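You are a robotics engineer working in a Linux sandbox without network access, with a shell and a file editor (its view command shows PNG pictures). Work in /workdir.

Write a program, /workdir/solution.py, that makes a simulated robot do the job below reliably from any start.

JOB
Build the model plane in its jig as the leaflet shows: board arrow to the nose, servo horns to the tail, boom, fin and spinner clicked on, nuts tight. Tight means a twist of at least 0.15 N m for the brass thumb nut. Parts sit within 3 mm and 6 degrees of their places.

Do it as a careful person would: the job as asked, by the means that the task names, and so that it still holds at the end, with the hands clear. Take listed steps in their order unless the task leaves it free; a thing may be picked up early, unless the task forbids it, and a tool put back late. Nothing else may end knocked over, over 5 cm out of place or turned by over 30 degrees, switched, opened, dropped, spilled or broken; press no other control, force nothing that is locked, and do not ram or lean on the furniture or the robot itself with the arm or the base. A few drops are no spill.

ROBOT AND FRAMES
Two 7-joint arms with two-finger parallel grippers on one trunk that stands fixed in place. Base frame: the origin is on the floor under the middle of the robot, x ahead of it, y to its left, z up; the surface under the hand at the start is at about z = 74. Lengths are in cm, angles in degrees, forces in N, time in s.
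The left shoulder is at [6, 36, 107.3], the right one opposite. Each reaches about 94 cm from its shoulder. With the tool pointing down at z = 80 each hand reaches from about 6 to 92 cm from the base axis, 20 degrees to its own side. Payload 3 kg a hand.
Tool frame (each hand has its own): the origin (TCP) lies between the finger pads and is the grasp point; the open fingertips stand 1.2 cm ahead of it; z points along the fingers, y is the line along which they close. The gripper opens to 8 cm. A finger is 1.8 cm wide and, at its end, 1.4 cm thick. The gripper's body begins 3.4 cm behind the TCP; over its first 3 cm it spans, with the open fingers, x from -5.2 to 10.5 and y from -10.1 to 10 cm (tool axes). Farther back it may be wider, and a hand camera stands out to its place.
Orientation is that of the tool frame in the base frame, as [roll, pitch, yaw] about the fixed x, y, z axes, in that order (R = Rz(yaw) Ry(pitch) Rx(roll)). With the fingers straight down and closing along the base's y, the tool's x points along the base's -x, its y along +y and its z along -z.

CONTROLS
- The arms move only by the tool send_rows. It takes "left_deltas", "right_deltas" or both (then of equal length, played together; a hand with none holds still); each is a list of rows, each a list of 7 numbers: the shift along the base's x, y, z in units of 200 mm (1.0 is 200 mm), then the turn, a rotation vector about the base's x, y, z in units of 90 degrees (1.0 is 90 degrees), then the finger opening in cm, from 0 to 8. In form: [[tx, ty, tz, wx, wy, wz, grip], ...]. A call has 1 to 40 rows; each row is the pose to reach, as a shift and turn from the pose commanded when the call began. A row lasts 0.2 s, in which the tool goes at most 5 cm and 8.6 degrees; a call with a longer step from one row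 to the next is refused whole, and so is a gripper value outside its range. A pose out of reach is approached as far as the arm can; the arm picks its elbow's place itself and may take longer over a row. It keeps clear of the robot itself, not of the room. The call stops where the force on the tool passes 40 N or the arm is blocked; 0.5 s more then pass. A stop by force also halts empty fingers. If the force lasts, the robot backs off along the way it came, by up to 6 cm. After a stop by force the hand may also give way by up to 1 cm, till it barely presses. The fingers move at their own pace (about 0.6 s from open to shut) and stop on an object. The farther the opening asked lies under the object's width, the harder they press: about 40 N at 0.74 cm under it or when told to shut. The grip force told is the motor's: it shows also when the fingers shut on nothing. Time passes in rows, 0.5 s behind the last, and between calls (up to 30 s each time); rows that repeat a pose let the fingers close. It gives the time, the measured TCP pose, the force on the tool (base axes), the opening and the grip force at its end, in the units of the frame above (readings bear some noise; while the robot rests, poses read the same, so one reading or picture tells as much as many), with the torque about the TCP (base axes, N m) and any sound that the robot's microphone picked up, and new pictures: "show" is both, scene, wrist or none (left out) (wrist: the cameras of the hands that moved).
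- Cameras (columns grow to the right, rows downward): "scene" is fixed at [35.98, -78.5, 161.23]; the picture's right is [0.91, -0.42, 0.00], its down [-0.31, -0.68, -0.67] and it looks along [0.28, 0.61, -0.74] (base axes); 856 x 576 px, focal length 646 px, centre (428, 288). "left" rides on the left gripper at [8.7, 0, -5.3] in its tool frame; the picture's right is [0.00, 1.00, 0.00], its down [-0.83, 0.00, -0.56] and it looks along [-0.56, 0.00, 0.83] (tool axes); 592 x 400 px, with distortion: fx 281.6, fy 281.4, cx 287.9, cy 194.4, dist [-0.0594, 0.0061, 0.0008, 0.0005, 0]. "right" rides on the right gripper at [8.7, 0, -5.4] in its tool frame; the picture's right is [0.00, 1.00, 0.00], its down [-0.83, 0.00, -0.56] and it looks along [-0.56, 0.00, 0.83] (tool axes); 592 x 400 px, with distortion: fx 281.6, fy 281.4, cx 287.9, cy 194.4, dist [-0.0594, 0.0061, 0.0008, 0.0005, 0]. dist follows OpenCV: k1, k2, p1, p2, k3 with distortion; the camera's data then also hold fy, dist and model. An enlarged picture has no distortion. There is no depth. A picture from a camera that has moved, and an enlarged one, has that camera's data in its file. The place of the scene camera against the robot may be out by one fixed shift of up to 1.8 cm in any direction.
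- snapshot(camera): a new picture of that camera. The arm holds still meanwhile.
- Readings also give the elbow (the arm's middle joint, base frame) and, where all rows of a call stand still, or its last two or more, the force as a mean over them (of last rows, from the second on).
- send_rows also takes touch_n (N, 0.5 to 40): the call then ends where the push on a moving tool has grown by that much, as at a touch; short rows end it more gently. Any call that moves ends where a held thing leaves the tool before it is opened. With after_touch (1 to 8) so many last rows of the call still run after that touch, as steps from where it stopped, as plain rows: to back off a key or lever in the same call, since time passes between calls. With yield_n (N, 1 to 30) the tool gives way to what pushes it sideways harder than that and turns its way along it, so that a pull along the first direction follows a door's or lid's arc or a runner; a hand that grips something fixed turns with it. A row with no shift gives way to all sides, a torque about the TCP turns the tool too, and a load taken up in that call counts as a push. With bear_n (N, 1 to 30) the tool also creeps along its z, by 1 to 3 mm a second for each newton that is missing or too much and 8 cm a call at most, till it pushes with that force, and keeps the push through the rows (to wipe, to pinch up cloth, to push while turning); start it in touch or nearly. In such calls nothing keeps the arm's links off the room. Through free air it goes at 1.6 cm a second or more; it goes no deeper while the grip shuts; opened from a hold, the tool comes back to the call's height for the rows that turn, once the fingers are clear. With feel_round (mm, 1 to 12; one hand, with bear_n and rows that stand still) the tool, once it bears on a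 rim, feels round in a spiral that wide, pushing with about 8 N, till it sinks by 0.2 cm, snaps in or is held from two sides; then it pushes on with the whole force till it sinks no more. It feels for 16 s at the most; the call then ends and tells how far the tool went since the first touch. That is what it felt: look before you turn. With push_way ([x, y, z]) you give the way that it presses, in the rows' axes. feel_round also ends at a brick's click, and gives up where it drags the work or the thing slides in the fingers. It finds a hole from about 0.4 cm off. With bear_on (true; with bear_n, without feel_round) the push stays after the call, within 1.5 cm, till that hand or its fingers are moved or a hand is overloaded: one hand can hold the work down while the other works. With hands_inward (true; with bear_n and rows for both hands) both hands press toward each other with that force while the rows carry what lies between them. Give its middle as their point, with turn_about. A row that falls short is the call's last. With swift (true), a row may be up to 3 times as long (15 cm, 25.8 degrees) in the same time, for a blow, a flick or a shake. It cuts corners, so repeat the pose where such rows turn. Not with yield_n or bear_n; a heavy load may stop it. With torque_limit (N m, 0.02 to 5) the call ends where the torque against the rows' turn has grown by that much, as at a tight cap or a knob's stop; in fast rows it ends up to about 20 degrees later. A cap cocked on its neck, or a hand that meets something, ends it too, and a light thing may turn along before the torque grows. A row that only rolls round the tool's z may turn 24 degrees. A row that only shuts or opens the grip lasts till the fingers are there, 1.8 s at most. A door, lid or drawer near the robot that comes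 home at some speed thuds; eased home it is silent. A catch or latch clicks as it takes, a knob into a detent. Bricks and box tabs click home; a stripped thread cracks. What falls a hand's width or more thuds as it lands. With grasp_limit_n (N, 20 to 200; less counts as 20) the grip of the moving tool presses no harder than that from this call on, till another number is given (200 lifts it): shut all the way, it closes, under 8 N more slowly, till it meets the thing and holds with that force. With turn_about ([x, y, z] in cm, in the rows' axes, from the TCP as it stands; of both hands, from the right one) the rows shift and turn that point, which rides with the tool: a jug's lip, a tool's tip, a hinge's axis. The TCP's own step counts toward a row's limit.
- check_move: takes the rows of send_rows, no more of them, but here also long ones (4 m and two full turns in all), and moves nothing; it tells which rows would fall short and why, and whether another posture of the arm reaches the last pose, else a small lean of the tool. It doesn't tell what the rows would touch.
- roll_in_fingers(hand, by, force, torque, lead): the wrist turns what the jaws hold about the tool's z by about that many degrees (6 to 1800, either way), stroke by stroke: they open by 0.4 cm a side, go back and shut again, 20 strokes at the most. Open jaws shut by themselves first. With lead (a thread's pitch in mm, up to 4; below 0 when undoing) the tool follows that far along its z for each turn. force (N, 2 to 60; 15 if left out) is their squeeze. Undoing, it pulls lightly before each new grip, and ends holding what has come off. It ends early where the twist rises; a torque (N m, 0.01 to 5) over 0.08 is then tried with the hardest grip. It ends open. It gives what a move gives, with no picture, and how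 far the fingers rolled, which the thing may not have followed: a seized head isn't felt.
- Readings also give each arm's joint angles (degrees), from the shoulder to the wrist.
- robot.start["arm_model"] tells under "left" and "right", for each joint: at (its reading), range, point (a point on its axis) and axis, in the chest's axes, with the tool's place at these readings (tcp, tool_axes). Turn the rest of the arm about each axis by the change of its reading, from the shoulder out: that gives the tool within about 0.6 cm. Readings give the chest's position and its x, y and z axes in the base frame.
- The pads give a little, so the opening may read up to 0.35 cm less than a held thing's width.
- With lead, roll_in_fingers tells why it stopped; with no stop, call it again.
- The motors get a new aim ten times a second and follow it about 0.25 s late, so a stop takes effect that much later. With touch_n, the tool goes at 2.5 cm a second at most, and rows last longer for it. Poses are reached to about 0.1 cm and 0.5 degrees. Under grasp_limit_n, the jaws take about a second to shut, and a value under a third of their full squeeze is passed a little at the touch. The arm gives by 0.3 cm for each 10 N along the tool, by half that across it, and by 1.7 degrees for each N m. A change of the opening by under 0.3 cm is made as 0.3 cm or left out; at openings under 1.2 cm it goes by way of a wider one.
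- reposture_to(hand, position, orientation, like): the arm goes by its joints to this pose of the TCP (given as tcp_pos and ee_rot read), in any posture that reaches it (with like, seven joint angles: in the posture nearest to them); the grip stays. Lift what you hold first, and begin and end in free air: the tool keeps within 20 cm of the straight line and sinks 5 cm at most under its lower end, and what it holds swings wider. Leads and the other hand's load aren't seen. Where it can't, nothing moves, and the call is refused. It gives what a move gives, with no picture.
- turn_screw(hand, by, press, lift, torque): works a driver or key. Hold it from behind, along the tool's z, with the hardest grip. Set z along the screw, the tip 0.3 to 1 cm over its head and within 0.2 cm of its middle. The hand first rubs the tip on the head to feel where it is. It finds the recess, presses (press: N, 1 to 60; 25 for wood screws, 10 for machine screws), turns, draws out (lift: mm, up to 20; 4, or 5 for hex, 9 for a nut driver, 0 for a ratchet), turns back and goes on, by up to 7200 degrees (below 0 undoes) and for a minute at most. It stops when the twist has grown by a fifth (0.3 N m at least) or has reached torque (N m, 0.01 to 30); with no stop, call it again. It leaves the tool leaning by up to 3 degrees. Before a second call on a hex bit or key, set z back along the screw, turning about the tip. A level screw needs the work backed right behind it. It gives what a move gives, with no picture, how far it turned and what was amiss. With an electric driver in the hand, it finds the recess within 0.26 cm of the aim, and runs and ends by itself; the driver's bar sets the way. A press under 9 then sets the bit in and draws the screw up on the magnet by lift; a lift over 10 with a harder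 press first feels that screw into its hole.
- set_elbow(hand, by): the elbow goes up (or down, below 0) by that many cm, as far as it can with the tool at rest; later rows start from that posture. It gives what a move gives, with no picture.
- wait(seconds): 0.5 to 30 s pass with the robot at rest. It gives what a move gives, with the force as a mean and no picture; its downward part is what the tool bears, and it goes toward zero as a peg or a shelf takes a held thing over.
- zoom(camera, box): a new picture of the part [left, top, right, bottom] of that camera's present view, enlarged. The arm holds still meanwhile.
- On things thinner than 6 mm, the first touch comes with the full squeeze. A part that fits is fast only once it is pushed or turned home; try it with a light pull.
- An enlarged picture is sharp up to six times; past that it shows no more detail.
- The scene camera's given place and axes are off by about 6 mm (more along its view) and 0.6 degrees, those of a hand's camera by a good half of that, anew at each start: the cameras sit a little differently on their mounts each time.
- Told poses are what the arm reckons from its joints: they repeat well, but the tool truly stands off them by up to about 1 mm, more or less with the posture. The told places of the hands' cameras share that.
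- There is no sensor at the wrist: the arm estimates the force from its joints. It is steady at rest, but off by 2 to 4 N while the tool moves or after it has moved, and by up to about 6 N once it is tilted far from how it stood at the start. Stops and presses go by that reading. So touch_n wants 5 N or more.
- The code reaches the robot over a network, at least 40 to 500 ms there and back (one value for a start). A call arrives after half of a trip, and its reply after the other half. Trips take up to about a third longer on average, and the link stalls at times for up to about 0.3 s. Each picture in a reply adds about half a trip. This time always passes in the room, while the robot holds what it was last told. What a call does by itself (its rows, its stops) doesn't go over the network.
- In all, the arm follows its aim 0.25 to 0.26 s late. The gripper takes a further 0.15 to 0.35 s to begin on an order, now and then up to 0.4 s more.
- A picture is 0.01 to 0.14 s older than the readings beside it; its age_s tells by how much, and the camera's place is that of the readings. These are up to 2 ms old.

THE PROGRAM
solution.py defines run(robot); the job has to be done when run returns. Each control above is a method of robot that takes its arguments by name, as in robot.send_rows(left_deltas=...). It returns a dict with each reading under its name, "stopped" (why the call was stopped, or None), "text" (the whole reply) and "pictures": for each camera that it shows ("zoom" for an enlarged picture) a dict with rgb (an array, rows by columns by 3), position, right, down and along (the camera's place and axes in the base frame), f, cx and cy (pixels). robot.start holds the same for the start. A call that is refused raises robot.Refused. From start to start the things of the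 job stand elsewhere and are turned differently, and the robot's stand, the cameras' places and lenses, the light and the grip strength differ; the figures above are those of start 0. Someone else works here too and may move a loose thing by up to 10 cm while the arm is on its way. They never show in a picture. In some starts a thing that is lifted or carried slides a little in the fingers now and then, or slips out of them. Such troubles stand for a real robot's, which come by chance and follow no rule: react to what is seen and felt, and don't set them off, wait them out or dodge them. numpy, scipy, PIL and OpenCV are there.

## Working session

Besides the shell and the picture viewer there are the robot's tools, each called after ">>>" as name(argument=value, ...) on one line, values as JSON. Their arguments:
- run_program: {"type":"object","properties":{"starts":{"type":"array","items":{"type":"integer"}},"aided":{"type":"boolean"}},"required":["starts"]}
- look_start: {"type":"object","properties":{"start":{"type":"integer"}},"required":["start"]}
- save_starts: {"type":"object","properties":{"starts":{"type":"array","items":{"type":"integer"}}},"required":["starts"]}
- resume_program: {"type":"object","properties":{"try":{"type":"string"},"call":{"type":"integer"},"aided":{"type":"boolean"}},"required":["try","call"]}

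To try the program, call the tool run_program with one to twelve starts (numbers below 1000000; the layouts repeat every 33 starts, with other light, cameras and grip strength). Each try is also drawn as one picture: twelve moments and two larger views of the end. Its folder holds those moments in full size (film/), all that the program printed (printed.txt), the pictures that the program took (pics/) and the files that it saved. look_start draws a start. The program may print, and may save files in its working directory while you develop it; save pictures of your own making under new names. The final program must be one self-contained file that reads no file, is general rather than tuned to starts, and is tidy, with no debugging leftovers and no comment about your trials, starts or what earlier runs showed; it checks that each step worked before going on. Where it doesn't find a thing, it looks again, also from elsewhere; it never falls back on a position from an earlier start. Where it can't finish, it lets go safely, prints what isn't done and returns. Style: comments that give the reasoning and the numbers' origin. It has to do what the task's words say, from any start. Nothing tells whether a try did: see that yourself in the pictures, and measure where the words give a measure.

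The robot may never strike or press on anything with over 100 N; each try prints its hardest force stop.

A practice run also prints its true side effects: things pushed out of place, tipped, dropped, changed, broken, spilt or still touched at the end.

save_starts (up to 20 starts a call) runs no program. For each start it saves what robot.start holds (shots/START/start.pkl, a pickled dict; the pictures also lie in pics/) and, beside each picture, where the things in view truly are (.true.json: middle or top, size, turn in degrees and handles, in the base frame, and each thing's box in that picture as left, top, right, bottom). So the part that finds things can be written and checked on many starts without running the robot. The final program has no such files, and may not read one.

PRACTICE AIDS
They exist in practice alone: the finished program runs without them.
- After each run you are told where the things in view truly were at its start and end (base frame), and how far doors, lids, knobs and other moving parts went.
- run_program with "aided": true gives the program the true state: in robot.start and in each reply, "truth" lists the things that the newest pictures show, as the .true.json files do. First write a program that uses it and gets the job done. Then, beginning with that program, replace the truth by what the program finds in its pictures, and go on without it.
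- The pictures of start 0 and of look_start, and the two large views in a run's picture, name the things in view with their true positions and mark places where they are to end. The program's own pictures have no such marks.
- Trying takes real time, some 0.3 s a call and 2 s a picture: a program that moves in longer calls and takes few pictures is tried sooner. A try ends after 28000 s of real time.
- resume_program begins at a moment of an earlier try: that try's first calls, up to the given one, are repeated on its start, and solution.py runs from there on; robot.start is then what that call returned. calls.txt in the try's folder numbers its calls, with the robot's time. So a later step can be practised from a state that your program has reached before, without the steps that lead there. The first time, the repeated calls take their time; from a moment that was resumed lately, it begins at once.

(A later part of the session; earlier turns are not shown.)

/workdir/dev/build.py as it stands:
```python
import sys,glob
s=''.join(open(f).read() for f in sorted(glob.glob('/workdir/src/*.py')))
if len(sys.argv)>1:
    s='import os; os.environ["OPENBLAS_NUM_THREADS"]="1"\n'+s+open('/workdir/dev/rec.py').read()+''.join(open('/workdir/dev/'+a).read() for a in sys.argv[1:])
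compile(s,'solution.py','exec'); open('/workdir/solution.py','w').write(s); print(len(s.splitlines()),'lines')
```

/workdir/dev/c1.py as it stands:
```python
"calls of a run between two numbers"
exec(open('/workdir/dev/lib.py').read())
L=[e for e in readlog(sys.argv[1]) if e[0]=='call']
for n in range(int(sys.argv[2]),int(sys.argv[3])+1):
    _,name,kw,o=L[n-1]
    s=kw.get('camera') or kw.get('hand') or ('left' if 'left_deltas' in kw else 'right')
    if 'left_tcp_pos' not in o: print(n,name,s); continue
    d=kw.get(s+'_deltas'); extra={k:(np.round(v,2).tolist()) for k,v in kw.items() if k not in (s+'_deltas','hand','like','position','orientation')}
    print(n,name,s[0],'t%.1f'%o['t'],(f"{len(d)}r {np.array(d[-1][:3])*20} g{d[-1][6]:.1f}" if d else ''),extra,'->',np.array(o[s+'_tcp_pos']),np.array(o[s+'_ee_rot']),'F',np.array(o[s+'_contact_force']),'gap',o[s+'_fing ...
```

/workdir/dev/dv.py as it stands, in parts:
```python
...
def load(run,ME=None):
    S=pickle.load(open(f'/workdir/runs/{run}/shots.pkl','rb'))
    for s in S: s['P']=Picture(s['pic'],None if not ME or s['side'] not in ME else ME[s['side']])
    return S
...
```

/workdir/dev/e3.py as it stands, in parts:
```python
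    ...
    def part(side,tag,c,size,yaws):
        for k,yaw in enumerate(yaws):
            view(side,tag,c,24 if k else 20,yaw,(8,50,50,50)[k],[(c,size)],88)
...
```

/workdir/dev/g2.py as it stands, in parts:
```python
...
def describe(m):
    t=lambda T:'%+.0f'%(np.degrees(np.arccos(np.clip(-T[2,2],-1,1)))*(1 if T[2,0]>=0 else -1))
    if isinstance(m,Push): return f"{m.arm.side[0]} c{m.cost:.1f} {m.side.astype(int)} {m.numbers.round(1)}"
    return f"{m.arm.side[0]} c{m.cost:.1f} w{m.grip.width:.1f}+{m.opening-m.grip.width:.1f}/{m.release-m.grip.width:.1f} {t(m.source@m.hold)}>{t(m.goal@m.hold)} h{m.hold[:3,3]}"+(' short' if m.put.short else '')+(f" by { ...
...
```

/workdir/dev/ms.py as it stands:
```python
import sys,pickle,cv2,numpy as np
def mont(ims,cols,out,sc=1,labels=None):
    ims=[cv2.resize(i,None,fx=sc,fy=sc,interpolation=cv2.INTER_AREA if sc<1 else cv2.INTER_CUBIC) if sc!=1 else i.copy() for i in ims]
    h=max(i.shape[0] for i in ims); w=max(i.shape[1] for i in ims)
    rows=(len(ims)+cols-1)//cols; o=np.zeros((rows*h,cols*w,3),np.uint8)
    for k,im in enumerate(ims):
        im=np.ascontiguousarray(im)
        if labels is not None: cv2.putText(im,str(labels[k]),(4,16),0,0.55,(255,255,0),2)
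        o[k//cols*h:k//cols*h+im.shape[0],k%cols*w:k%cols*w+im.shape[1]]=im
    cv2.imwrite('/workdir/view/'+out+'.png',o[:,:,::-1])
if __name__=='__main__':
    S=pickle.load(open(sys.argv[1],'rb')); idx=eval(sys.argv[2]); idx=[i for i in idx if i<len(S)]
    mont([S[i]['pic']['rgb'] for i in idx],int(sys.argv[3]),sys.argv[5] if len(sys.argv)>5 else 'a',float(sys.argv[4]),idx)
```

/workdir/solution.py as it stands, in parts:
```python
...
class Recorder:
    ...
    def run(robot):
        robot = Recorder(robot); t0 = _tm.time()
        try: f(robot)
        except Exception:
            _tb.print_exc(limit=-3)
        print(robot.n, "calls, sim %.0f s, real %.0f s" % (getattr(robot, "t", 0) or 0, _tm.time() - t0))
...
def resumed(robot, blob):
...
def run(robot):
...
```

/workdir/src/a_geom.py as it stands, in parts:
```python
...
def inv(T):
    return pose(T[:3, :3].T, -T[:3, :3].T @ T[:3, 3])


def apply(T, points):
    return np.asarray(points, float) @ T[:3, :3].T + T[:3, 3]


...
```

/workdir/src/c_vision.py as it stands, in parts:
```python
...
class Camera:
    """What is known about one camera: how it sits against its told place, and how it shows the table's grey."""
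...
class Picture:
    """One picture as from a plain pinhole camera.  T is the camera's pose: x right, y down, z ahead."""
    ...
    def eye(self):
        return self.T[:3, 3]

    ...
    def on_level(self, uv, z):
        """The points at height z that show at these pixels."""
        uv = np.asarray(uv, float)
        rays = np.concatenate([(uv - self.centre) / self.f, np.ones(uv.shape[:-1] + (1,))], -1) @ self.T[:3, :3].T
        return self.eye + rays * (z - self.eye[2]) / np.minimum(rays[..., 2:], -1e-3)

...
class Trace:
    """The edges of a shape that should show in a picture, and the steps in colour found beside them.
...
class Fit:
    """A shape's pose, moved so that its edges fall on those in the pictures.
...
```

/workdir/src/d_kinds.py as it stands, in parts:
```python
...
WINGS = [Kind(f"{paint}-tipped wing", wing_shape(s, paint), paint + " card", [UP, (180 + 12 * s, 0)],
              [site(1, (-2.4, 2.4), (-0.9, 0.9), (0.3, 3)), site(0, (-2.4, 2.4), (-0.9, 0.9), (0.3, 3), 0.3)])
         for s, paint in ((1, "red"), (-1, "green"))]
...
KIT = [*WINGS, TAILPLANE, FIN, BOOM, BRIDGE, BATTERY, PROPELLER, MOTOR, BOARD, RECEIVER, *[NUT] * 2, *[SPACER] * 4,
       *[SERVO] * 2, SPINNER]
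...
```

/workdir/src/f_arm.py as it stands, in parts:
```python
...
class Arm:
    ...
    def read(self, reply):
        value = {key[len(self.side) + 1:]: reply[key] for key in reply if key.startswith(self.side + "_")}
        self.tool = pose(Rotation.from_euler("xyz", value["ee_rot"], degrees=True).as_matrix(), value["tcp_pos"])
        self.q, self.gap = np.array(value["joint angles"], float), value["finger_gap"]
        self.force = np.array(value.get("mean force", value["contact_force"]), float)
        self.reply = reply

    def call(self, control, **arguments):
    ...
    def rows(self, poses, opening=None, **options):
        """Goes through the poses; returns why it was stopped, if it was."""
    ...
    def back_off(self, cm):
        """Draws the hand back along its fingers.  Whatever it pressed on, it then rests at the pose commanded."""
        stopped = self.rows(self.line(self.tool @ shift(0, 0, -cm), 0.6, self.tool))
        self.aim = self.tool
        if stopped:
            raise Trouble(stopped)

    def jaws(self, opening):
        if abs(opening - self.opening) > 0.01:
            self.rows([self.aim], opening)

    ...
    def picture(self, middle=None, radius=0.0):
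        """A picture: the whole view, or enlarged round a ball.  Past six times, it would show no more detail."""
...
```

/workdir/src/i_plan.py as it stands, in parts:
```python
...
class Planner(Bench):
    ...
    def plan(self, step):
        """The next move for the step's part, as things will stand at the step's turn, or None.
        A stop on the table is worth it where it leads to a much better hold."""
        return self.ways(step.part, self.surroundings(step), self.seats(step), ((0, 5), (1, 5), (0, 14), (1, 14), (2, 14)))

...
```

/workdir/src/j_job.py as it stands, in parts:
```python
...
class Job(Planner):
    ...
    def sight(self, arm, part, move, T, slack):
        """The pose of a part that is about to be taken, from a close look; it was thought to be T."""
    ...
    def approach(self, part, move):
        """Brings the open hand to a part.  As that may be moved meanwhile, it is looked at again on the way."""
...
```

```bash
cd /workdir; cat > dev/k20.py <<'E'
exec(open('/workdir/dev/lib.py').read())
D=pickle.load(open('dev/cards.pkl','rb'))
def pic(rgb,f,c,C):
    p=Picture.__new__(Picture); p.rgb=rgb; p.height,p.width=rgb.shape[:2]; p.f=f; p.centre=c; p.camera=Camera(); p.hand=[]; p.told=C; return p
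last=None
for r,n,T,P in D:
    if n=='fin': continue
    shape=next(k.shape for k in KIT if k.name==n); P=[pic(*p) for p in P]; res=[]
    for Q in (P[:2],P[2:]):
        f=Fit(shape,T,Q,(.4,.4,.4,.1,.1,1),0.6,np.eye(4),T[:3,3]); f=Fit(shape,f.T,Q,(.4,.4,.4,.1,.1,1),0.3,np.eye(4),T[:3,3])
        res.append('%+.2f'%(f.T[2,3]-T[2,3]))
    e=apply(inv(T),P[0].eye)
    if r!=last: print('\n'+r[9:],end=' ')
    last=r; print(f"| {n[:3]} {'x' if abs(e[0])>abs(e[1]) else 'y'}",*res,end=' ')
E
python dev/k20.py
```

```text
start104 | red x -0.01 +0.00 
start66 | tai x -0.11 -0.04 | red x +0.02 -0.07 | gre y -0.07 -0.03 
start67 | tai x +0.23 -0.03 | red x -0.04 -0.02 | gre x +0.03 -0.03 
start68 | tai x +0.01 -0.32 | red x +0.00 -0.01 | gre x +0.05 -0.02 
start72 | red y +0.10 +0.33 | tai x -0.06 -0.04 | gre x -0.03 +0.01 
start74 | tai x -0.02 +0.00 | red x +0.04 -0.04 | gre x +0.01 -0.02 
start110 | tai x -0.08 -0.01 | red x -0.02 +0.01 | gre x +0.05 -0.03 
start75 | tai x +0.00 +0.04 | red x -0.09 -0.04 | gre x -0.01 -0.03 
start76 | tai x -0.11 -0.06 | red y -0.03 -0.02 | gre x -0.06 -0.02 
start78 | tai x -0.09 -0.04 | red x -0.05 -0.04 | gre x -0.07 -0.04 
start79 | tai x -0.02 -0.00 | red x -0.00 -0.03 | gre x +0.02 -0.04 
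start80 | tai x -0.03 -0.00 | red x -0.00 -0.01 | gre x -0.05 -0.02 
start81 | tai x -0.01 +0.03 | red x -0.05 -0.07 | gre x -0.07 -0.03 
start82 | tai x -0.02 +0.05 
start83 | tai x -0.05 -0.04 | red x -0.05 -0.04 | gre x +0.02 -0.05 
start84 | tai x -0.04 -0.04 | red x -0.05 -0.03 | gre x +0.03 -0.04 
start85 | tai x -0.05 -0.01 | red y -0.12 -0.07 | gre x +0.07 -0.01 
start86 | tai x -0.15 -0.07 | red y -0.08 -0.05 | gre x +0.03 -0.05 
start102 | tai x -0.05 -0.03 | red x -0.03 -0.00 | gre x -0.02 -0.06 
start103 | tai x -0.04 -0.00 | red y +0.03 -0.03 | gre y -0.01 -0.00 
start106 | tai x +0.01 -0.04 | red y -0.10 -0.07 | gre x -0.02 -0.07 
start87 | tai x +0.05 -0.01 | red y -0.12 -0.06 | gre x +0.00 -0.05 
start88 | tai x -0.07 -0.04 | red x -0.03 -0.04 | gre x -0.04 -0.03 
start99 | tai x -0.08 -0.04 | red x +0.02 -0.04 | gre y -0.05 +0.00 
```

```bash
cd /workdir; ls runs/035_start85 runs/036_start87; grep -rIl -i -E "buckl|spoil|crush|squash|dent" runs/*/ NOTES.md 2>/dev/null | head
```

```text
runs/035_start85:
calls.txt
film
film.png
log.pkl
log.txt
pics
printed.txt
solution.py
state.pkl
states.pkl

runs/036_start87:
calls.txt
film
film.png
log.pkl
log.txt
pics
printed.txt
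solution.py
state.pkl
states.pkl
runs/029_start0/solution.py
runs/030_start34/solution.py
runs/031_start35/solution.py
runs/031_start37/solution.py
runs/031_start38/solution.py
runs/031_start39/solution.py
runs/031_start40/solution.py
runs/031_start41/solution.py
runs/031_start42/solution.py
runs/031_start43/solution.py
```

```bash
cd /workdir; for r in runs/0[23]*; do [ -f $r/log.txt ] && awk -v r=${r#runs/} '/^[0-9]+ (red|green|fin|tailp)/{n=$2; next} /^[0-9]+ [a-z]/{n=""} n!=""&&/  shut /{printf "%s %s %s %s %s\n", n,$6,$4,$7,r}' $r/log.txt; done | sed 's/-tipped//; s/green/wing/; s/^red/wing/' | sort | awk '{k=$1" "$2; if(k!=last) printf "\n%s: ",k; last=k; if (c[k" "$3]++<4) printf "%s(%s) ",$3,$4}'
```

```text
fin 1.40: 1.33(18.2) 
fin 1.80: 1.73(17.3) 1.73(19.1) 1.73(19.9) 1.74(16.3) 1.74(17.1) 1.74(17.6) 1.74(17.7) 1.75(16.9) 1.75(18.9) 1.76(17.1) 1.76(18.4) 1.76(18.5) 1.76(19.5) 1.77(17.4) 1.77(18.3) 1.77(19.2) 1.77(19.7) 1.78(17.6) 1.78(18.2) 1.78(18.6) 1.79(19.4) 
fin 4.40: 3.92(33.0) 4.25(17.1) 4.25(17.6) 4.26(17.0) 4.26(17.5) 4.26(17.5) 4.26(17.8) 4.27(16.2) 4.27(16.5) 4.27(17.3) 4.27(19.3) 4.28(16.5) 4.28(17.5) 4.28(17.6) 4.28(18.0) 4.29(16.9) 4.29(17.5) 4.29(17.6) 4.29(17.9) 4.30(18.0) 
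tailplane 1.60: 1.51(39.9) 1.54(16.6) 1.54(17.7) 1.54(17.9) 1.54(18.8) 1.55(18.3) 1.55(20.0) 1.55(21.3) 1.56(17.2) 1.56(17.3) 1.56(17.9) 1.56(18.2) 1.57(16.8) 1.57(18.2) 1.57(18.7) 1.57(19.1) 1.58(16.0) 1.58(18.3) 1.58(18.9) 1.58(19.4) 
tailplane 4.40: 4.36(16.9) 
wing 1.80: 1.72(17.7) 1.75(19.5) 1.76(17.0) 1.76(17.2) 1.76(17.3) 1.76(17.4) 1.77(16.3) 1.77(16.9) 1.77(17.1) 1.77(17.3) 1.78(16.7) 1.78(17.7) 1.78(17.8) 1.78(18.0) 1.79(17.8) 1.79(18.2) 1.79(18.7) 1.79(18.7) 1.81(20.3) 1.81(20.4) 
wing 4.80: 4.45(16.6) 4.52(20.1) 4.54(17.2) 4.54(17.3) 4.54(17.4) 4.54(17.7) 4.55(21.0) 4.56(16.2) 4.58(16.8) 4.58(17.7) 4.59(19.3) 4.61(17.2) 4.63(15.7) 4.63(18.6) 4.63(19.3) 4.64(16.3) 4.64(17.4) 4.65(18.0) 4.66(16.2) 4.66(16.9) 4.66(17.0) 4.66(17.2) 4.67(15.8) 4.67(17.0) 4.67(18.0) 
wing 4.83: 2.11(20.1) 
```

```bash
cd /workdir; cat dev/resume.py; grep -n -E "tipped wing (mount|move)| fin (mount|move)" runs/035_start85/log.txt runs/036_start87/log.txt | head -8 | cut -c1-120; python dev/c1.py 035_start85 398 412
```

```text
"usage: resume.py run [call [code]]: lists the checkpoints, or builds solution.py to go on from one"
import sys,pickle,glob,base64,zlib,subprocess,numpy as np,cv2
d=sorted(glob.glob(f'/workdir/runs/{sys.argv[1]}*'))[-1]; states=pickle.load(open(d+'/states.pkl','rb'))
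if len(sys.argv)<3: print(d,sorted({(S['n'],sum(S['mounted'])) for S in states})); sys.exit()
S=[S for S in states if S['n']==int(sys.argv[2])][-1]; start=pickle.load(open(d+'/log.pkl','rb'))[1]
start['pictures']={k:{**v,'rgb':cv2.imencode('.png',np.zeros_like(cv2.imdecode(np.frombuffer(v['rgb'],np.uint8),1)))[1].tobytes()} for k,v in start['pictures'].items()}
blob=base64.b64encode(zlib.compress(pickle.dumps((start,S)))).decode()
code=open('/workdir/dev/'+sys.argv[3]).read() if len(sys.argv)>3 else 'def go_on(b): b.build(); b.finish()\n'
open('/workdir/dev/s5.py','w').write(code+f'\n@guarded\ndef run(robot):\n    go_on(resumed(robot,"{blob}"))\n')
subprocess.run([sys.executable,'/workdir/dev/build.py','s5.py'])
runs/035_start85/log.txt:156:333 fin move l c3.9 w4.4+0.6/0.7 -36>+46 h[0.   1.25 1.2 ]
runs/035_start85/log.txt:162:355 fin mount l c1.5 w1.8+1.2/0.7 +20>+20 h[1.55 0.   1.69]
runs/035_start85/log.txt:166:365 fin mount l c1.5 w1.8+1.2/0.7 +20>+20 h[1.55 0.   1.69]
runs/035_start85/log.txt:176:389 red-tipped wing mount r c0.5 w4.8+1.2/0.7 +0>-0 h[0.   0.34 2.25]
runs/035_start85/log.txt:186:413 green-tipped wing mount r c0.8 w1.8+1.2/0.7 -0>+0 h[0.  0.  3.2]
runs/036_start87/log.txt:216:510 fin move r c3.9 w4.4+0.6/0.7 -36>+46 h[0.   1.25 1.2 ]
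runs/036_start87/log.txt:222:531 fin mount r c2.5 w1.8+1.2/0.7 -30>-30 h[1.9 0.  1.8]
runs/036_start87/log.txt:233:557 red-tipped wing mount r c0.8 w4.8+1.2/0.7 +0>+0 h[0.   0.17 2.25]
398 zoom right
399 snapshot right
400 send_rows r t650.1 2r [0. 0. 0.] g0.0 {'grasp_limit_n': 20} -> [ 70.69 -31.49  76.33] [179.9  -0.1  -1.3] F [-0.8  0.4 -0.7] gap 4.58  
401 send_rows r t651.5 3r [0.03 0.02 3.3 ] g0.0 {} -> [ 70.61 -31.51  79.61] [179.9  -0.1  -1.3] F [ 0.9  0.9 -1.8] gap 4.58  
402 reposture_to r t652.8  {} -> [ 70.71 -31.48  90.07] [179.9  -0.1  -1.3] F [ 1.6  1.1 -1.5] gap 4.58  
403 reposture_to r t654.9  {} -> [ 67.93 -16.44  90.77] [-179.8    0.     0. ] F [ 0.5  0.4 -0.8] gap 4.58  
404 send_rows r t656.6 1r [ 0.   0.  -1.3] g0.0 {} -> [ 67.94 -16.27  89.52] [-179.8    0.     0. ] F [-1.5  0.6  0.9] gap 4.58  
405 zoom right
406 snapshot right
407 send_rows r t658.5 2r [-0.04 -0.17 -0.55] g0.0 {} -> [ 67.88 -16.45  88.92] [179.6   0.7   0.5] F [-1.  -0.1 -1.1] gap 4.58  
408 send_rows r t664.1 27r [-0.   -0.   -5.24] g0.0 {'touch_n': 6.0} -> [ 67.89 -16.45  84.59] [179.7   0.6   0.5] F [-0.1  2.  -1.7] gap 4.58 stopped in row 25 (right hand): the force on the tool changed by as mu 
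409 send_rows r t665.4 3r [0. 0. 0.] g0.0 {'bear_n': 12, 'push_way': [-0.0, -0.0, -1.0]} -> [ 67.93 -16.44  83.78] [179.6   0.4   0.6] F [0.6 2.8 4.3] gap 4.63  
410 send_rows r t666.7 1r [0. 0. 0.] g5.5 {} -> [ 67.9  -16.47  83.58] [179.2   0.8   0.6] F [2.3 1.6 0.7] gap 5.46  
411 send_rows r t668.6 6r [0.01 0.02 3.59] g5.5 {} -> [ 67.95 -16.49  87.18] [178.9   1.2   0.5] F [ 1.5 -0.2 -0.4] gap 5.46  
412 zoom right
```

```bash
cd /workdir; cat > dev/x2.py <<'E'
def go_on(b):
    step=next(s for s in b.steps if s.kind is WINGS[0]); part=step.part; move=b.plan(step); arm=move.arm; print(describe(move))
    b.approach(part,move); T=b.sight(arm,part,move,part.T,0.35)
    def look(tag):
        p=arm.picture(apply(T,(0,0,3)),3.0)
        f=Fit(part.shape,T,[p],(.2,.2,.01,.1,.1,1),0.3,T,T[:3,3],region=lambda q:(np.abs(q[:,1])<0.92)&(np.abs(q[:,0])<2.45))
        t=Trace(p,part.shape,f.T,40,region=lambda q:(np.abs(np.abs(q[:,0])-2.4)<0.01)&(q[:,2]>2.99)&(np.abs(q[:,1])<0.8))
        uv=t.uv+t.normal*t.offset[:,:1]; x=apply(inv(f.T),p.on_level(uv,apply(f.T,(0,0,3))[2]))[:,0]
        tr=[q.get('size') for q in arm.reply.get('truth',[]) if 'red' in q['name'] and 'wing' in q['name']]
        print(tag,'length %.3f'%(np.median(x[x>0])-np.median(x[x<0])),tr)
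    look('fresh')
    for o in (4.72,4.65,4.6,4.5,0,0,0):
        arm.rows([arm.aim]*2,o,grasp_limit_n=20); g,F=arm.gap,arm.reply[arm.side+'_grasp_force']
        arm.call('wait',seconds=3); g2,F2=arm.gap,arm.reply[arm.side+'_grasp_force']
        arm.jaws(6); arm.call('wait',seconds=1); look(f'asked {o}: gap {g} {F} N, later {g2} {F2} N ->')
    arm.back_off(5)
E
python dev/resume.py 035_start85 389 x2.py
```

```text
2676 lines
```

>>> resume_program(try="runs/035_start85", call=389, aided=true)

```text
start 85: the program ran to its end; ended at 661 s after 18 calls; force stops 0; side effects: pl wing red is still touched; picture: runs/037_start85/film.png
truly, at the start (base frame, cm): yellow battery middle [48.7, 11.2, 75.1], turned 168.0 degrees; purple receiver middle [81.0, 13.7, 74.9], turned 180.0 degrees; tail servo middle [30.9, -10.3, 75.8], turned 41.0 degrees; tail servo middle [69.1, 40.2, 75.8], turned -88.0 degrees; blue spacer middle [55.4, 15.4, 74.6], turned 101.0 degrees; blue spacer middle [79.1, -2.5, 74.6], turned 48.0 degrees; blue spacer middle [73.5, 11.4, 74.6], turned 42.0 degrees; blue spacer middle [63.1, 23.9, 74.6], turned -130.0 degrees; controller board middle [68.4, -56.9, 74.5], turned -80.0 degrees; cardboard tailplane middle [49.0, 22.0, 74.6], turned -78.0 degrees; green-tipped wing middle [46.1, -50.0, 75.5], turned 149.0 degrees; red-tipped wing middle [76.6, -29.8, 75.5], turned -91.0 degrees; wing bridge middle [76.2, -8.0, 74.4], turned 105.0 degrees; red motor middle [64.4, -40.2, 76.7], turned 88.0 degrees; small propeller middle [78.7, 27.4, 74.5], turned -119.0 degrees; tail boom middle [48.2, -6.0, 75.0], turned -170.0 degrees
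truly, at the end (base frame, cm): yellow battery middle [62.0, -22.8, 82.0], turned -90.0 degrees; purple receiver middle [62.0, -3.2, 81.8], turned -90.0 degrees; tail servo middle [60.3, -7.5, 82.7], turned -90.0 degrees; tail servo middle [63.7, -7.5, 82.7], turned -90.0 degrees; controller board middle [62.0, -13.6, 82.7], turned -90.0 degrees; cardboard tailplane middle [61.9, 15.2, 83.4], turned -90.0 degrees; green-tipped wing middle [46.1, -50.0, 75.5], turned 149.0 degrees; red-tipped wing middle [76.6, -29.8, 75.5], turned -91.0 degrees; wing bridge middle [31.0, 4.6, 74.4], turned -40.0 degrees; red motor middle [64.4, -40.2, 76.7], turned 88.0 degrees; small propeller middle [78.7, 27.4, 74.5], turned -119.0 degrees; tail boom middle [61.9, 8.5, 83.3], turned -90.0 degrees; cardboard fin middle [61.9, 15.7, 88.0], turned -89.0 degrees; brass thumb nut middle [56.0, -36.0, 74.6], turned 137.0 degrees; brass thumb nut middle [73.3, 2.8, 74.6], turned -147.0 degrees; white spinner middle [42.7, -20.3, 75.0], turned -147.0 degrees
^^^^^^^^^^^^^^^^^^^^^^^^^^^^^^^^^^^^^^^^^^^^^^^^^^^^^^^^^^^^^^^^^^^^^^^^^^^^^^^^^^^^^^^^^^^^^^^^^^^^^^^^^^^^^^^^^^^^^^^^^^^^^^^^^^^^^^^^^^^^^^^^^^^^^^^^^^^^^^^^^^^^^^^^^^^^^^^^^^^^^^^^^^^^^^^^^^^^^^^^^^^^^^^^^^^^^^^^^^^^^^^^^^^^^^^^^^^^^^^^^^^^^^^^^^^^^^^^^^^^^^^^^^^^^^^^^^^^^^^^^^^^^^^^^^^^^^^^^^^^^^^^^^^^^^^^^^^^^^^^^^^^^^^^^^^^^^^^^^^^^^^^^^^^^^^^^^^^^^^^^^^^^^^^^^^^^^^^^^^^^^^^^^^^^^^^^^^^^^^^^^^^^^^^^^^^^^^^^^^^^^^^^^^^^^^^^^^^^^^^^^^^^^^^^^^^^^^^^^^^^^^^^^^^^^^^^^^^^^^^^^^^^^^^^^^^^^^^^^^^^^^^^^^^^^^^^^^^^^^^^^^^^^^^^^^^^^^^^^^^^^^^^^^^^^^^^^^^^^^^^^^^^^^^^^^^^^^^^^^^^^^^^^^^^^^^^^^^^^^^^^^^^^^^^^^^^^^^^^^^^^^^^^^^^^^^^^^^^^^^^^^^^^^^^^^^^^^^^^^^^^^^^^^^^^^^^^^^^^^^^^^^^^^^^^^^^^^^^^^^^^^^^^^^^^^^^^^^^^^^^^^^^^^^^^^^^^^^^^^^^^^^^^^^^^^^^^^^^^^^^^^^^^^^^^^^^^^^^^^^^^^^^^^^^^^^^^^^^^^^^^^^^^^^^^^^^^^^^^^^^^^^^^^^^^^^^^^^^^^^^^^^^^^^^^^^^^^^^^^^^^^^^^^^^^^^^^^^^^^^^^^^^^^^^^^^^^^^^^^^^^^^^^^^^^^^^^^^^^^^^^^^^^^^^^^^^^^^^^^^^^^^^^^^^^^^^^^^^^^^^^^^^^^^^^^^^^^^^^^^^^^^^^^^^^^^^^^^^^^^^^^^^^^^^^^^^^^^^^^^^^^^^^^^^^^^^^^^^^^^^^^^^^^^^^^^^^^^^^^^^^^^^^^^^^^^^^^^^^^^^^^^^^^^^^^^^^^^^^^^^^^^^^^^^^^^^^^^^^^^^^^^^^^^^^^^^^^^^^^^^^^^^^^^^^^^^^^^^^^^^^^^^^^^^^^^^^^^^^^^^^^^^^^^^^^^^^^^^^^^^^^^^^^^^^^^^^^^^^^^^^^^^^^^^^^^^^^^^^^^^^^^^^^^^^^^^^^^^^^^^^^^^^^^^^^^^^^^^^^^^^^^^^^^^^^^^^^^^^^^^^^^^^^^^^^^^^^^^^^^^^^^^^^^^^^^^^^^^^^^^^^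^^^^^^^^^^^^^^^^^^^^^^^^^^^^^^^^^^^^^^^^^^^^^^^^^^^^^^^^^^^^^^^^^^^^^^^^^^^^^^^^^^^^^^^^^^^^^^^^^^^^^^^^^^^^^^^^^^^^^^^^^^^^^^^^^^^^^^^^^^^^^^^^^^^^^^^^^^^^^^^^^^^^^^^^^^^^^^^^^^^^^^^^^^^^^^^^^^^^^^^^^^^^^^^^^^^^^^^^^^^^^^^^^^^^^^^^^^^^^^^^^^^^^^^^^^^^^^^^^^^^^^^^^^^^^^^^^^^^^^^^^^^^^^^^^^^^^^^^^^^^^^^^^^^^^^^^^^^^^^^^^^^^^^^^^^^^^^^^^^^^^^^^^^^^^^^^^^^^^^^^^^^^^^^^^^^^^^^^^^^^^^^^^^^^^^^^^^^^^^^^^^^^^^^^^^^^^^^^^^^^^^^^^^^^^^^^^^^^^^^^^^^^^^^^^^^^^^^^^^^^^^^^^^^^^^^^^^^^^^^^^^^^^^^^^^^^^^^^^^^^^^^^^^^^^^^^^^^^^^^^^^^^^^^^^^^^^^^^^^^^^^^^^^^^^^^^^^^^^^^^^^^^^^^^^^^^^^^^^^^^^^^^^^^^^^^^^^^^^^^^^^^^^^^^^^^^^^^^^^^^^^^^^^^^^^^^^^^^^^^^^^^^^^^^^^^^^^^^^^^^^^^^^^^^^^^^^^^^^^^^^^^^^^^^^^^^^^^^^^^^^^^^^^^^^^^^^^^^^^^^^^^^^^^^^^^^^^^^^^^^^^^
  File "solution.py", line 2669, in go_on
    arm.rows([arm.aim]*2,o,grasp_limit_n=20); g,F=arm.gap,arm.reply[arm.side+'_grasp_force']
    ~~~~~~~~^^^^^^^^^^^^^^^^^^^^^^^^^^^^^^^^
  File "solution.py", line 1195, in rows
    raise Trouble(reply["stopped"])
<run_path>.Trouble: stopped in row 2 (right hand): the held thing left the tool; the commanded pose is now the measured one
407 calls, sim 661 s, real 23 s
```

```bash
cd /workdir; head -c 600 runs/037_start85/printed.txt | head -3; python - <<'E'
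s=open('dev/resume.py').read()
s=s.replace("""f'\\n@guarded\\ndef run(robot):\\n    go_on(resumed(robot,"{blob}"))\\n'""","""f'\\nBLOB="{blob}"\\n@guarded\\ndef run(robot):\\n    go_on(resumed(robot,BLOB))\\n'""")
open('dev/resume.py','w').write(s)
s=open('dev/x2.py').read()
s=s.replace("        arm.rows([arm.aim]*2,o,grasp_limit_n=20); g,F=","        try: arm.rows([arm.aim]*2,o,grasp_limit_n=20)\n        except Trouble: print('left')\n        g,F=")
open('dev/x2.py','w').write(s)
E
python dev/resume.py 035_start85 389 x2.py; tail -n 3 solution.py | cut -c1-100
```

```text
r c0.5 w4.8+1.2/0.7 +0>-0 h[0.   0.34 2.25]
fresh length 4.883 [[8.8, 14.4, 3.0]]
asked 4.72: gap 4.77 2.8 N, later 4.77 2.7 N -> length 4.806 [[8.8, 14.4, 3.0]]
2679 lines
@guarded
def run(robot):
    go_on(resumed(robot,BLOB))
```

>>> resume_program(try="runs/035_start85", call=389, aided=true)

```text
start 85: the program ran to its end; ended at 715 s after 48 calls; force stops 0; side effects: none; picture: runs/038_start85/film.png
truly, at the start (base frame, cm): yellow battery middle [48.7, 11.2, 75.1], turned 168.0 degrees; purple receiver middle [81.0, 13.7, 74.9], turned 180.0 degrees; tail servo middle [30.9, -10.3, 75.8], turned 41.0 degrees; tail servo middle [69.1, 40.2, 75.8], turned -88.0 degrees; blue spacer middle [55.4, 15.4, 74.6], turned 101.0 degrees; blue spacer middle [79.1, -2.5, 74.6], turned 48.0 degrees; blue spacer middle [73.5, 11.4, 74.6], turned 42.0 degrees; blue spacer middle [63.1, 23.9, 74.6], turned -130.0 degrees; controller board middle [68.4, -56.9, 74.5], turned -80.0 degrees; cardboard tailplane middle [49.0, 22.0, 74.6], turned -78.0 degrees; green-tipped wing middle [46.1, -50.0, 75.5], turned 149.0 degrees; red-tipped wing middle [76.6, -29.8, 75.5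], turned -91.0 degrees; wing bridge middle [76.2, -8.0, 74.4], turned 105.0 degrees; red motor middle [64.4, -40.2, 76.7], turned 88.0 degrees; small propeller middle [78.7, 27.4, 74.5], turned -119.0 degrees; tail boom middle [48.2, -6.0, 75.0], turned -170.0 degrees
truly, at the end (base frame, cm): yellow battery middle [62.0, -22.8, 82.0], turned -90.0 degrees; purple receiver middle [62.0, -3.2, 81.8], turned -90.0 degrees; tail servo middle [60.3, -7.5, 82.7], turned -90.0 degrees; tail servo middle [63.7, -7.5, 82.7], turned -90.0 degrees; controller board middle [62.0, -13.6, 82.7], turned -90.0 degrees; cardboard tailplane middle [61.9, 15.2, 83.4], turned -90.0 degrees; green-tipped wing middle [46.1, -50.0, 75.5], turned 149.0 degrees; red-tipped wing middle [76.6, -29.8, 75.5], turned -91.0 degrees; wing bridge middle [31.0, 4.6, 74.4], turned -40.0 degrees; red motor middle [64.4, -40.2, 76.7], turned 88.0 degrees; small propeller middle [78.7, 27.4, 74.5], turned -119.0 degrees; tail boom middle [61.9, 8.5, 83.3], turned -90.0 degrees; cardboard fin middle [61.9, 15.7, 88.0], turned -89.0 degrees; brass thumb nut middle [56.0, -36.0, 74.6], turned 137.0 degrees; brass thumb nut middle [73.3, 2.8, 74.6], turned -147.0 degrees; white spinner middle [42.7, -20.3, 75.0], turned -147.0 degrees
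r c0.5 w4.8+1.2/0.7 +0>-0 h[0.   0.34 2.25]
fresh length 4.903 [[8.8, 14.4, 3.0]]
asked 4.72: gap 4.77 2.5 N, later 4.77 3.0 N -> length 4.832 [[8.8, 14.4, 3.0]]
asked 4.65: gap 4.72 3.5 N, later 4.72 4.0 N -> length 4.835 [[8.8, 14.4, 3.0]]
asked 4.6: gap 4.69 6.3 N, later 4.69 6.9 N -> length 4.835 [[8.8, 14.4, 3.0]]
asked 4.5: gap 4.67 10.1 N, later 4.67 9.5 N -> length 4.832 [[8.8, 14.4, 3.0]]
asked 0: gap 4.56 17.4 N, later 4.56 18.1 N -> length 4.764 [[8.8, 14.4, 3.0]]
asked 0: gap 4.51 18.2 N, later 4.51 18.1 N -> length 4.739 [[8.8, 14.4, 3.0]]
asked 0: gap 4.51 18.4 N, later 4.51 17.6 N -> length 4.713 [[8.8, 14.4, 3.0]]
437 calls, sim 715 s, real 68 s
```

```bash
cd /workdir; cat dev/k12.py | head -30; python dev/k12.py 2>&1 | cut -c1-170 | tail -50
```

```text
"slip-outs: when after the grip, and where over the plane's frame"
exec(open('/workdir/dev/lib.py').read())
import re
for d in sorted(glob.glob('/workdir/runs/03[0-9]*')):
    if not os.path.exists(d+'/state.pkl'): continue
    txt=open(d+'/log.txt').read().split('\n')
    if not any('left the tool' in l for l in txt): continue
    L=[e for e in readlog(d) if e[0]=='call']; P=pickle.load(open(d+'/state.pkl','rb'))['plane']
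    for k,l in enumerate(txt):
        if 'left the tool' in l and 'TROUBLE' in l:
            what=[x for x in txt[:k] if re.match(r'\d+ \S.*? (mount|move|push|drag|stick) ',x)][-1]
            sh=[x for x in txt[:k] if '  shut' in x][-1]; n0=int(sh.split()[0]); n=int(l.split()[0])
            o=L[n-1][3]; s='left' if '(left' in l else 'right'
            if 't' not in o: continue
            print(d[-11:],n,' '.join(what.split()[1:3]),'dt %.1f'%(o['t']-L[n0-1][3]['t']),L[n-1][1],apply(inv(P),np.array(o[s+'_tcp_pos'])).round(1),'from',apply(inv(P),np.array(L[n0-1][3][s+'_tcp_pos'])).round(1))
033_start36 208 spacer mount dt 3.7 reposture_to [-27.9  11.8  12.4] from [-39.2  12.1   1.4]
033_start36 265 motor move dt 3.1 reposture_to [ -6.4 -20.3   5. ] from [ -7.1 -17.5   2.7]
34_start104 298 motor move dt 7.1 reposture_to [-14.4 -27.5  16. ] from [10.7 16.2  3. ]
034_start66 214 board move dt 1.6 send_rows [10.2 11.2  6.9] from [10.2 11.2  1.6]
034_start67 297 boom move dt 3.1 reposture_to [-23.4 -28.8  12. ] from [-23.5 -28.8   1.7]
034_start67 531 thumb nut dt 3.1 reposture_to [ -6.1 -36.6  12. ] from [ -6.1 -36.6   1.5]
034_start74 102 battery mount dt 2.9 reposture_to [-31.1  15.2  15.2] from [-31.1  15.    2.3]
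034_start74 145 battery mount dt 3.0 reposture_to [  1.8 -33.   11. ] from [  1.7 -33.    2.2]
034_start74 335 bridge move dt 11.4 send_rows [  3.3 -28.4   2.9] from [-4.6 17.   1.5]
035_start76 152 battery move dt 2.1 send_rows [-13.3  -9.4   9.8] from [-13.4  -9.5   1.7]
035_start78 647 spinner mount dt 5.7 send_rows [20.7 -0.1  9.6] from [42.8  6.9  1.8]
035_start79 594 thumb nut dt 5.3 reposture_to [ 12.  -16.9  14.1] from [  7.9 -36.3   1.4]
035_start82 82 receiver mount dt 1.7 send_rows [-54.1  13.2   5.9] from [-54.6  15.6   2. ]
035_start82 141 spacer mount dt 2.8 reposture_to [ 11.8 -14.7  16.1] from [ 11.8 -14.7   1.6]
035_start82 556 tailplane mount dt 1.6 send_rows [-28.8   0.   14.9] from [-28.8   0.   10.5]
035_start83 83 receiver mount dt 4.4 reposture_to [-20.8  -2.5  13.5] from [-31.7  -8.3   2. ]
035_start83 202 spacer mount dt 4.7 reposture_to [-21.6  -6.1  16.4] from [-25.7  -9.7   1.5]
035_start84 588 propeller move dt 7.9 reposture_to [-19.1 -14.3  26.7] from [-44.    6.6   1.4]
36_start102 274 boom stick dt 7.1 reposture_to [ 46.6 -36.8  38. ] from [  4.  -24.2   1.7]
36_start102 2170 propeller move dt 4.0 reposture_to [-45.7  13.7  20.7] from [-50.9  14.1   1.4]
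36_start103 294 battery move dt 5.9 reposture_to [  3.4 -33.9  11.1] from [  1.4 -35.    2.8]
36_start103 1477 bridge mount dt 72.7 send_rows [ 51.4 -32.    4.2] from [  0.  -31.3   1.4]
36_start103 2082 thumb nut dt 1.6 send_rows [  3.4 -30.5   6.9] from [  3.4 -30.4   1.4]
36_start103 2183 thumb nut dt 1.5 send_rows [  2.3 -30.5   3.5] from [  2.3 -30.5   1.4]
36_start103 2220 motor mount dt 1.8 send_rows [ 11.5 -19.4   8.2] from [ 11.5 -19.4   2.5]
036_start87 115 boom move dt 10.4 reposture_to [36.9  3.1 25. ] from [-31.3 -22.2   3.3]
036_start87 131 boom stick dt 3.3 reposture_to [35.8  2.  13.4] from [33.9  2.5  1.7]
036_start88 476 tailplane mount dt 4.9 reposture_to [-34.3 -17.8  13.2] from [-36.5 -25.3   1.7]
036_start88 658 bridge mount dt 5.2 reposture_to [ -0.9 -26.6  16.4] from [  0.1 -31.1   1.4]
036_start88 711 thumb nut dt 1.4 send_rows [ -6.2 -20.7   3.7] from [ -6.2 -20.7   1.6]
```

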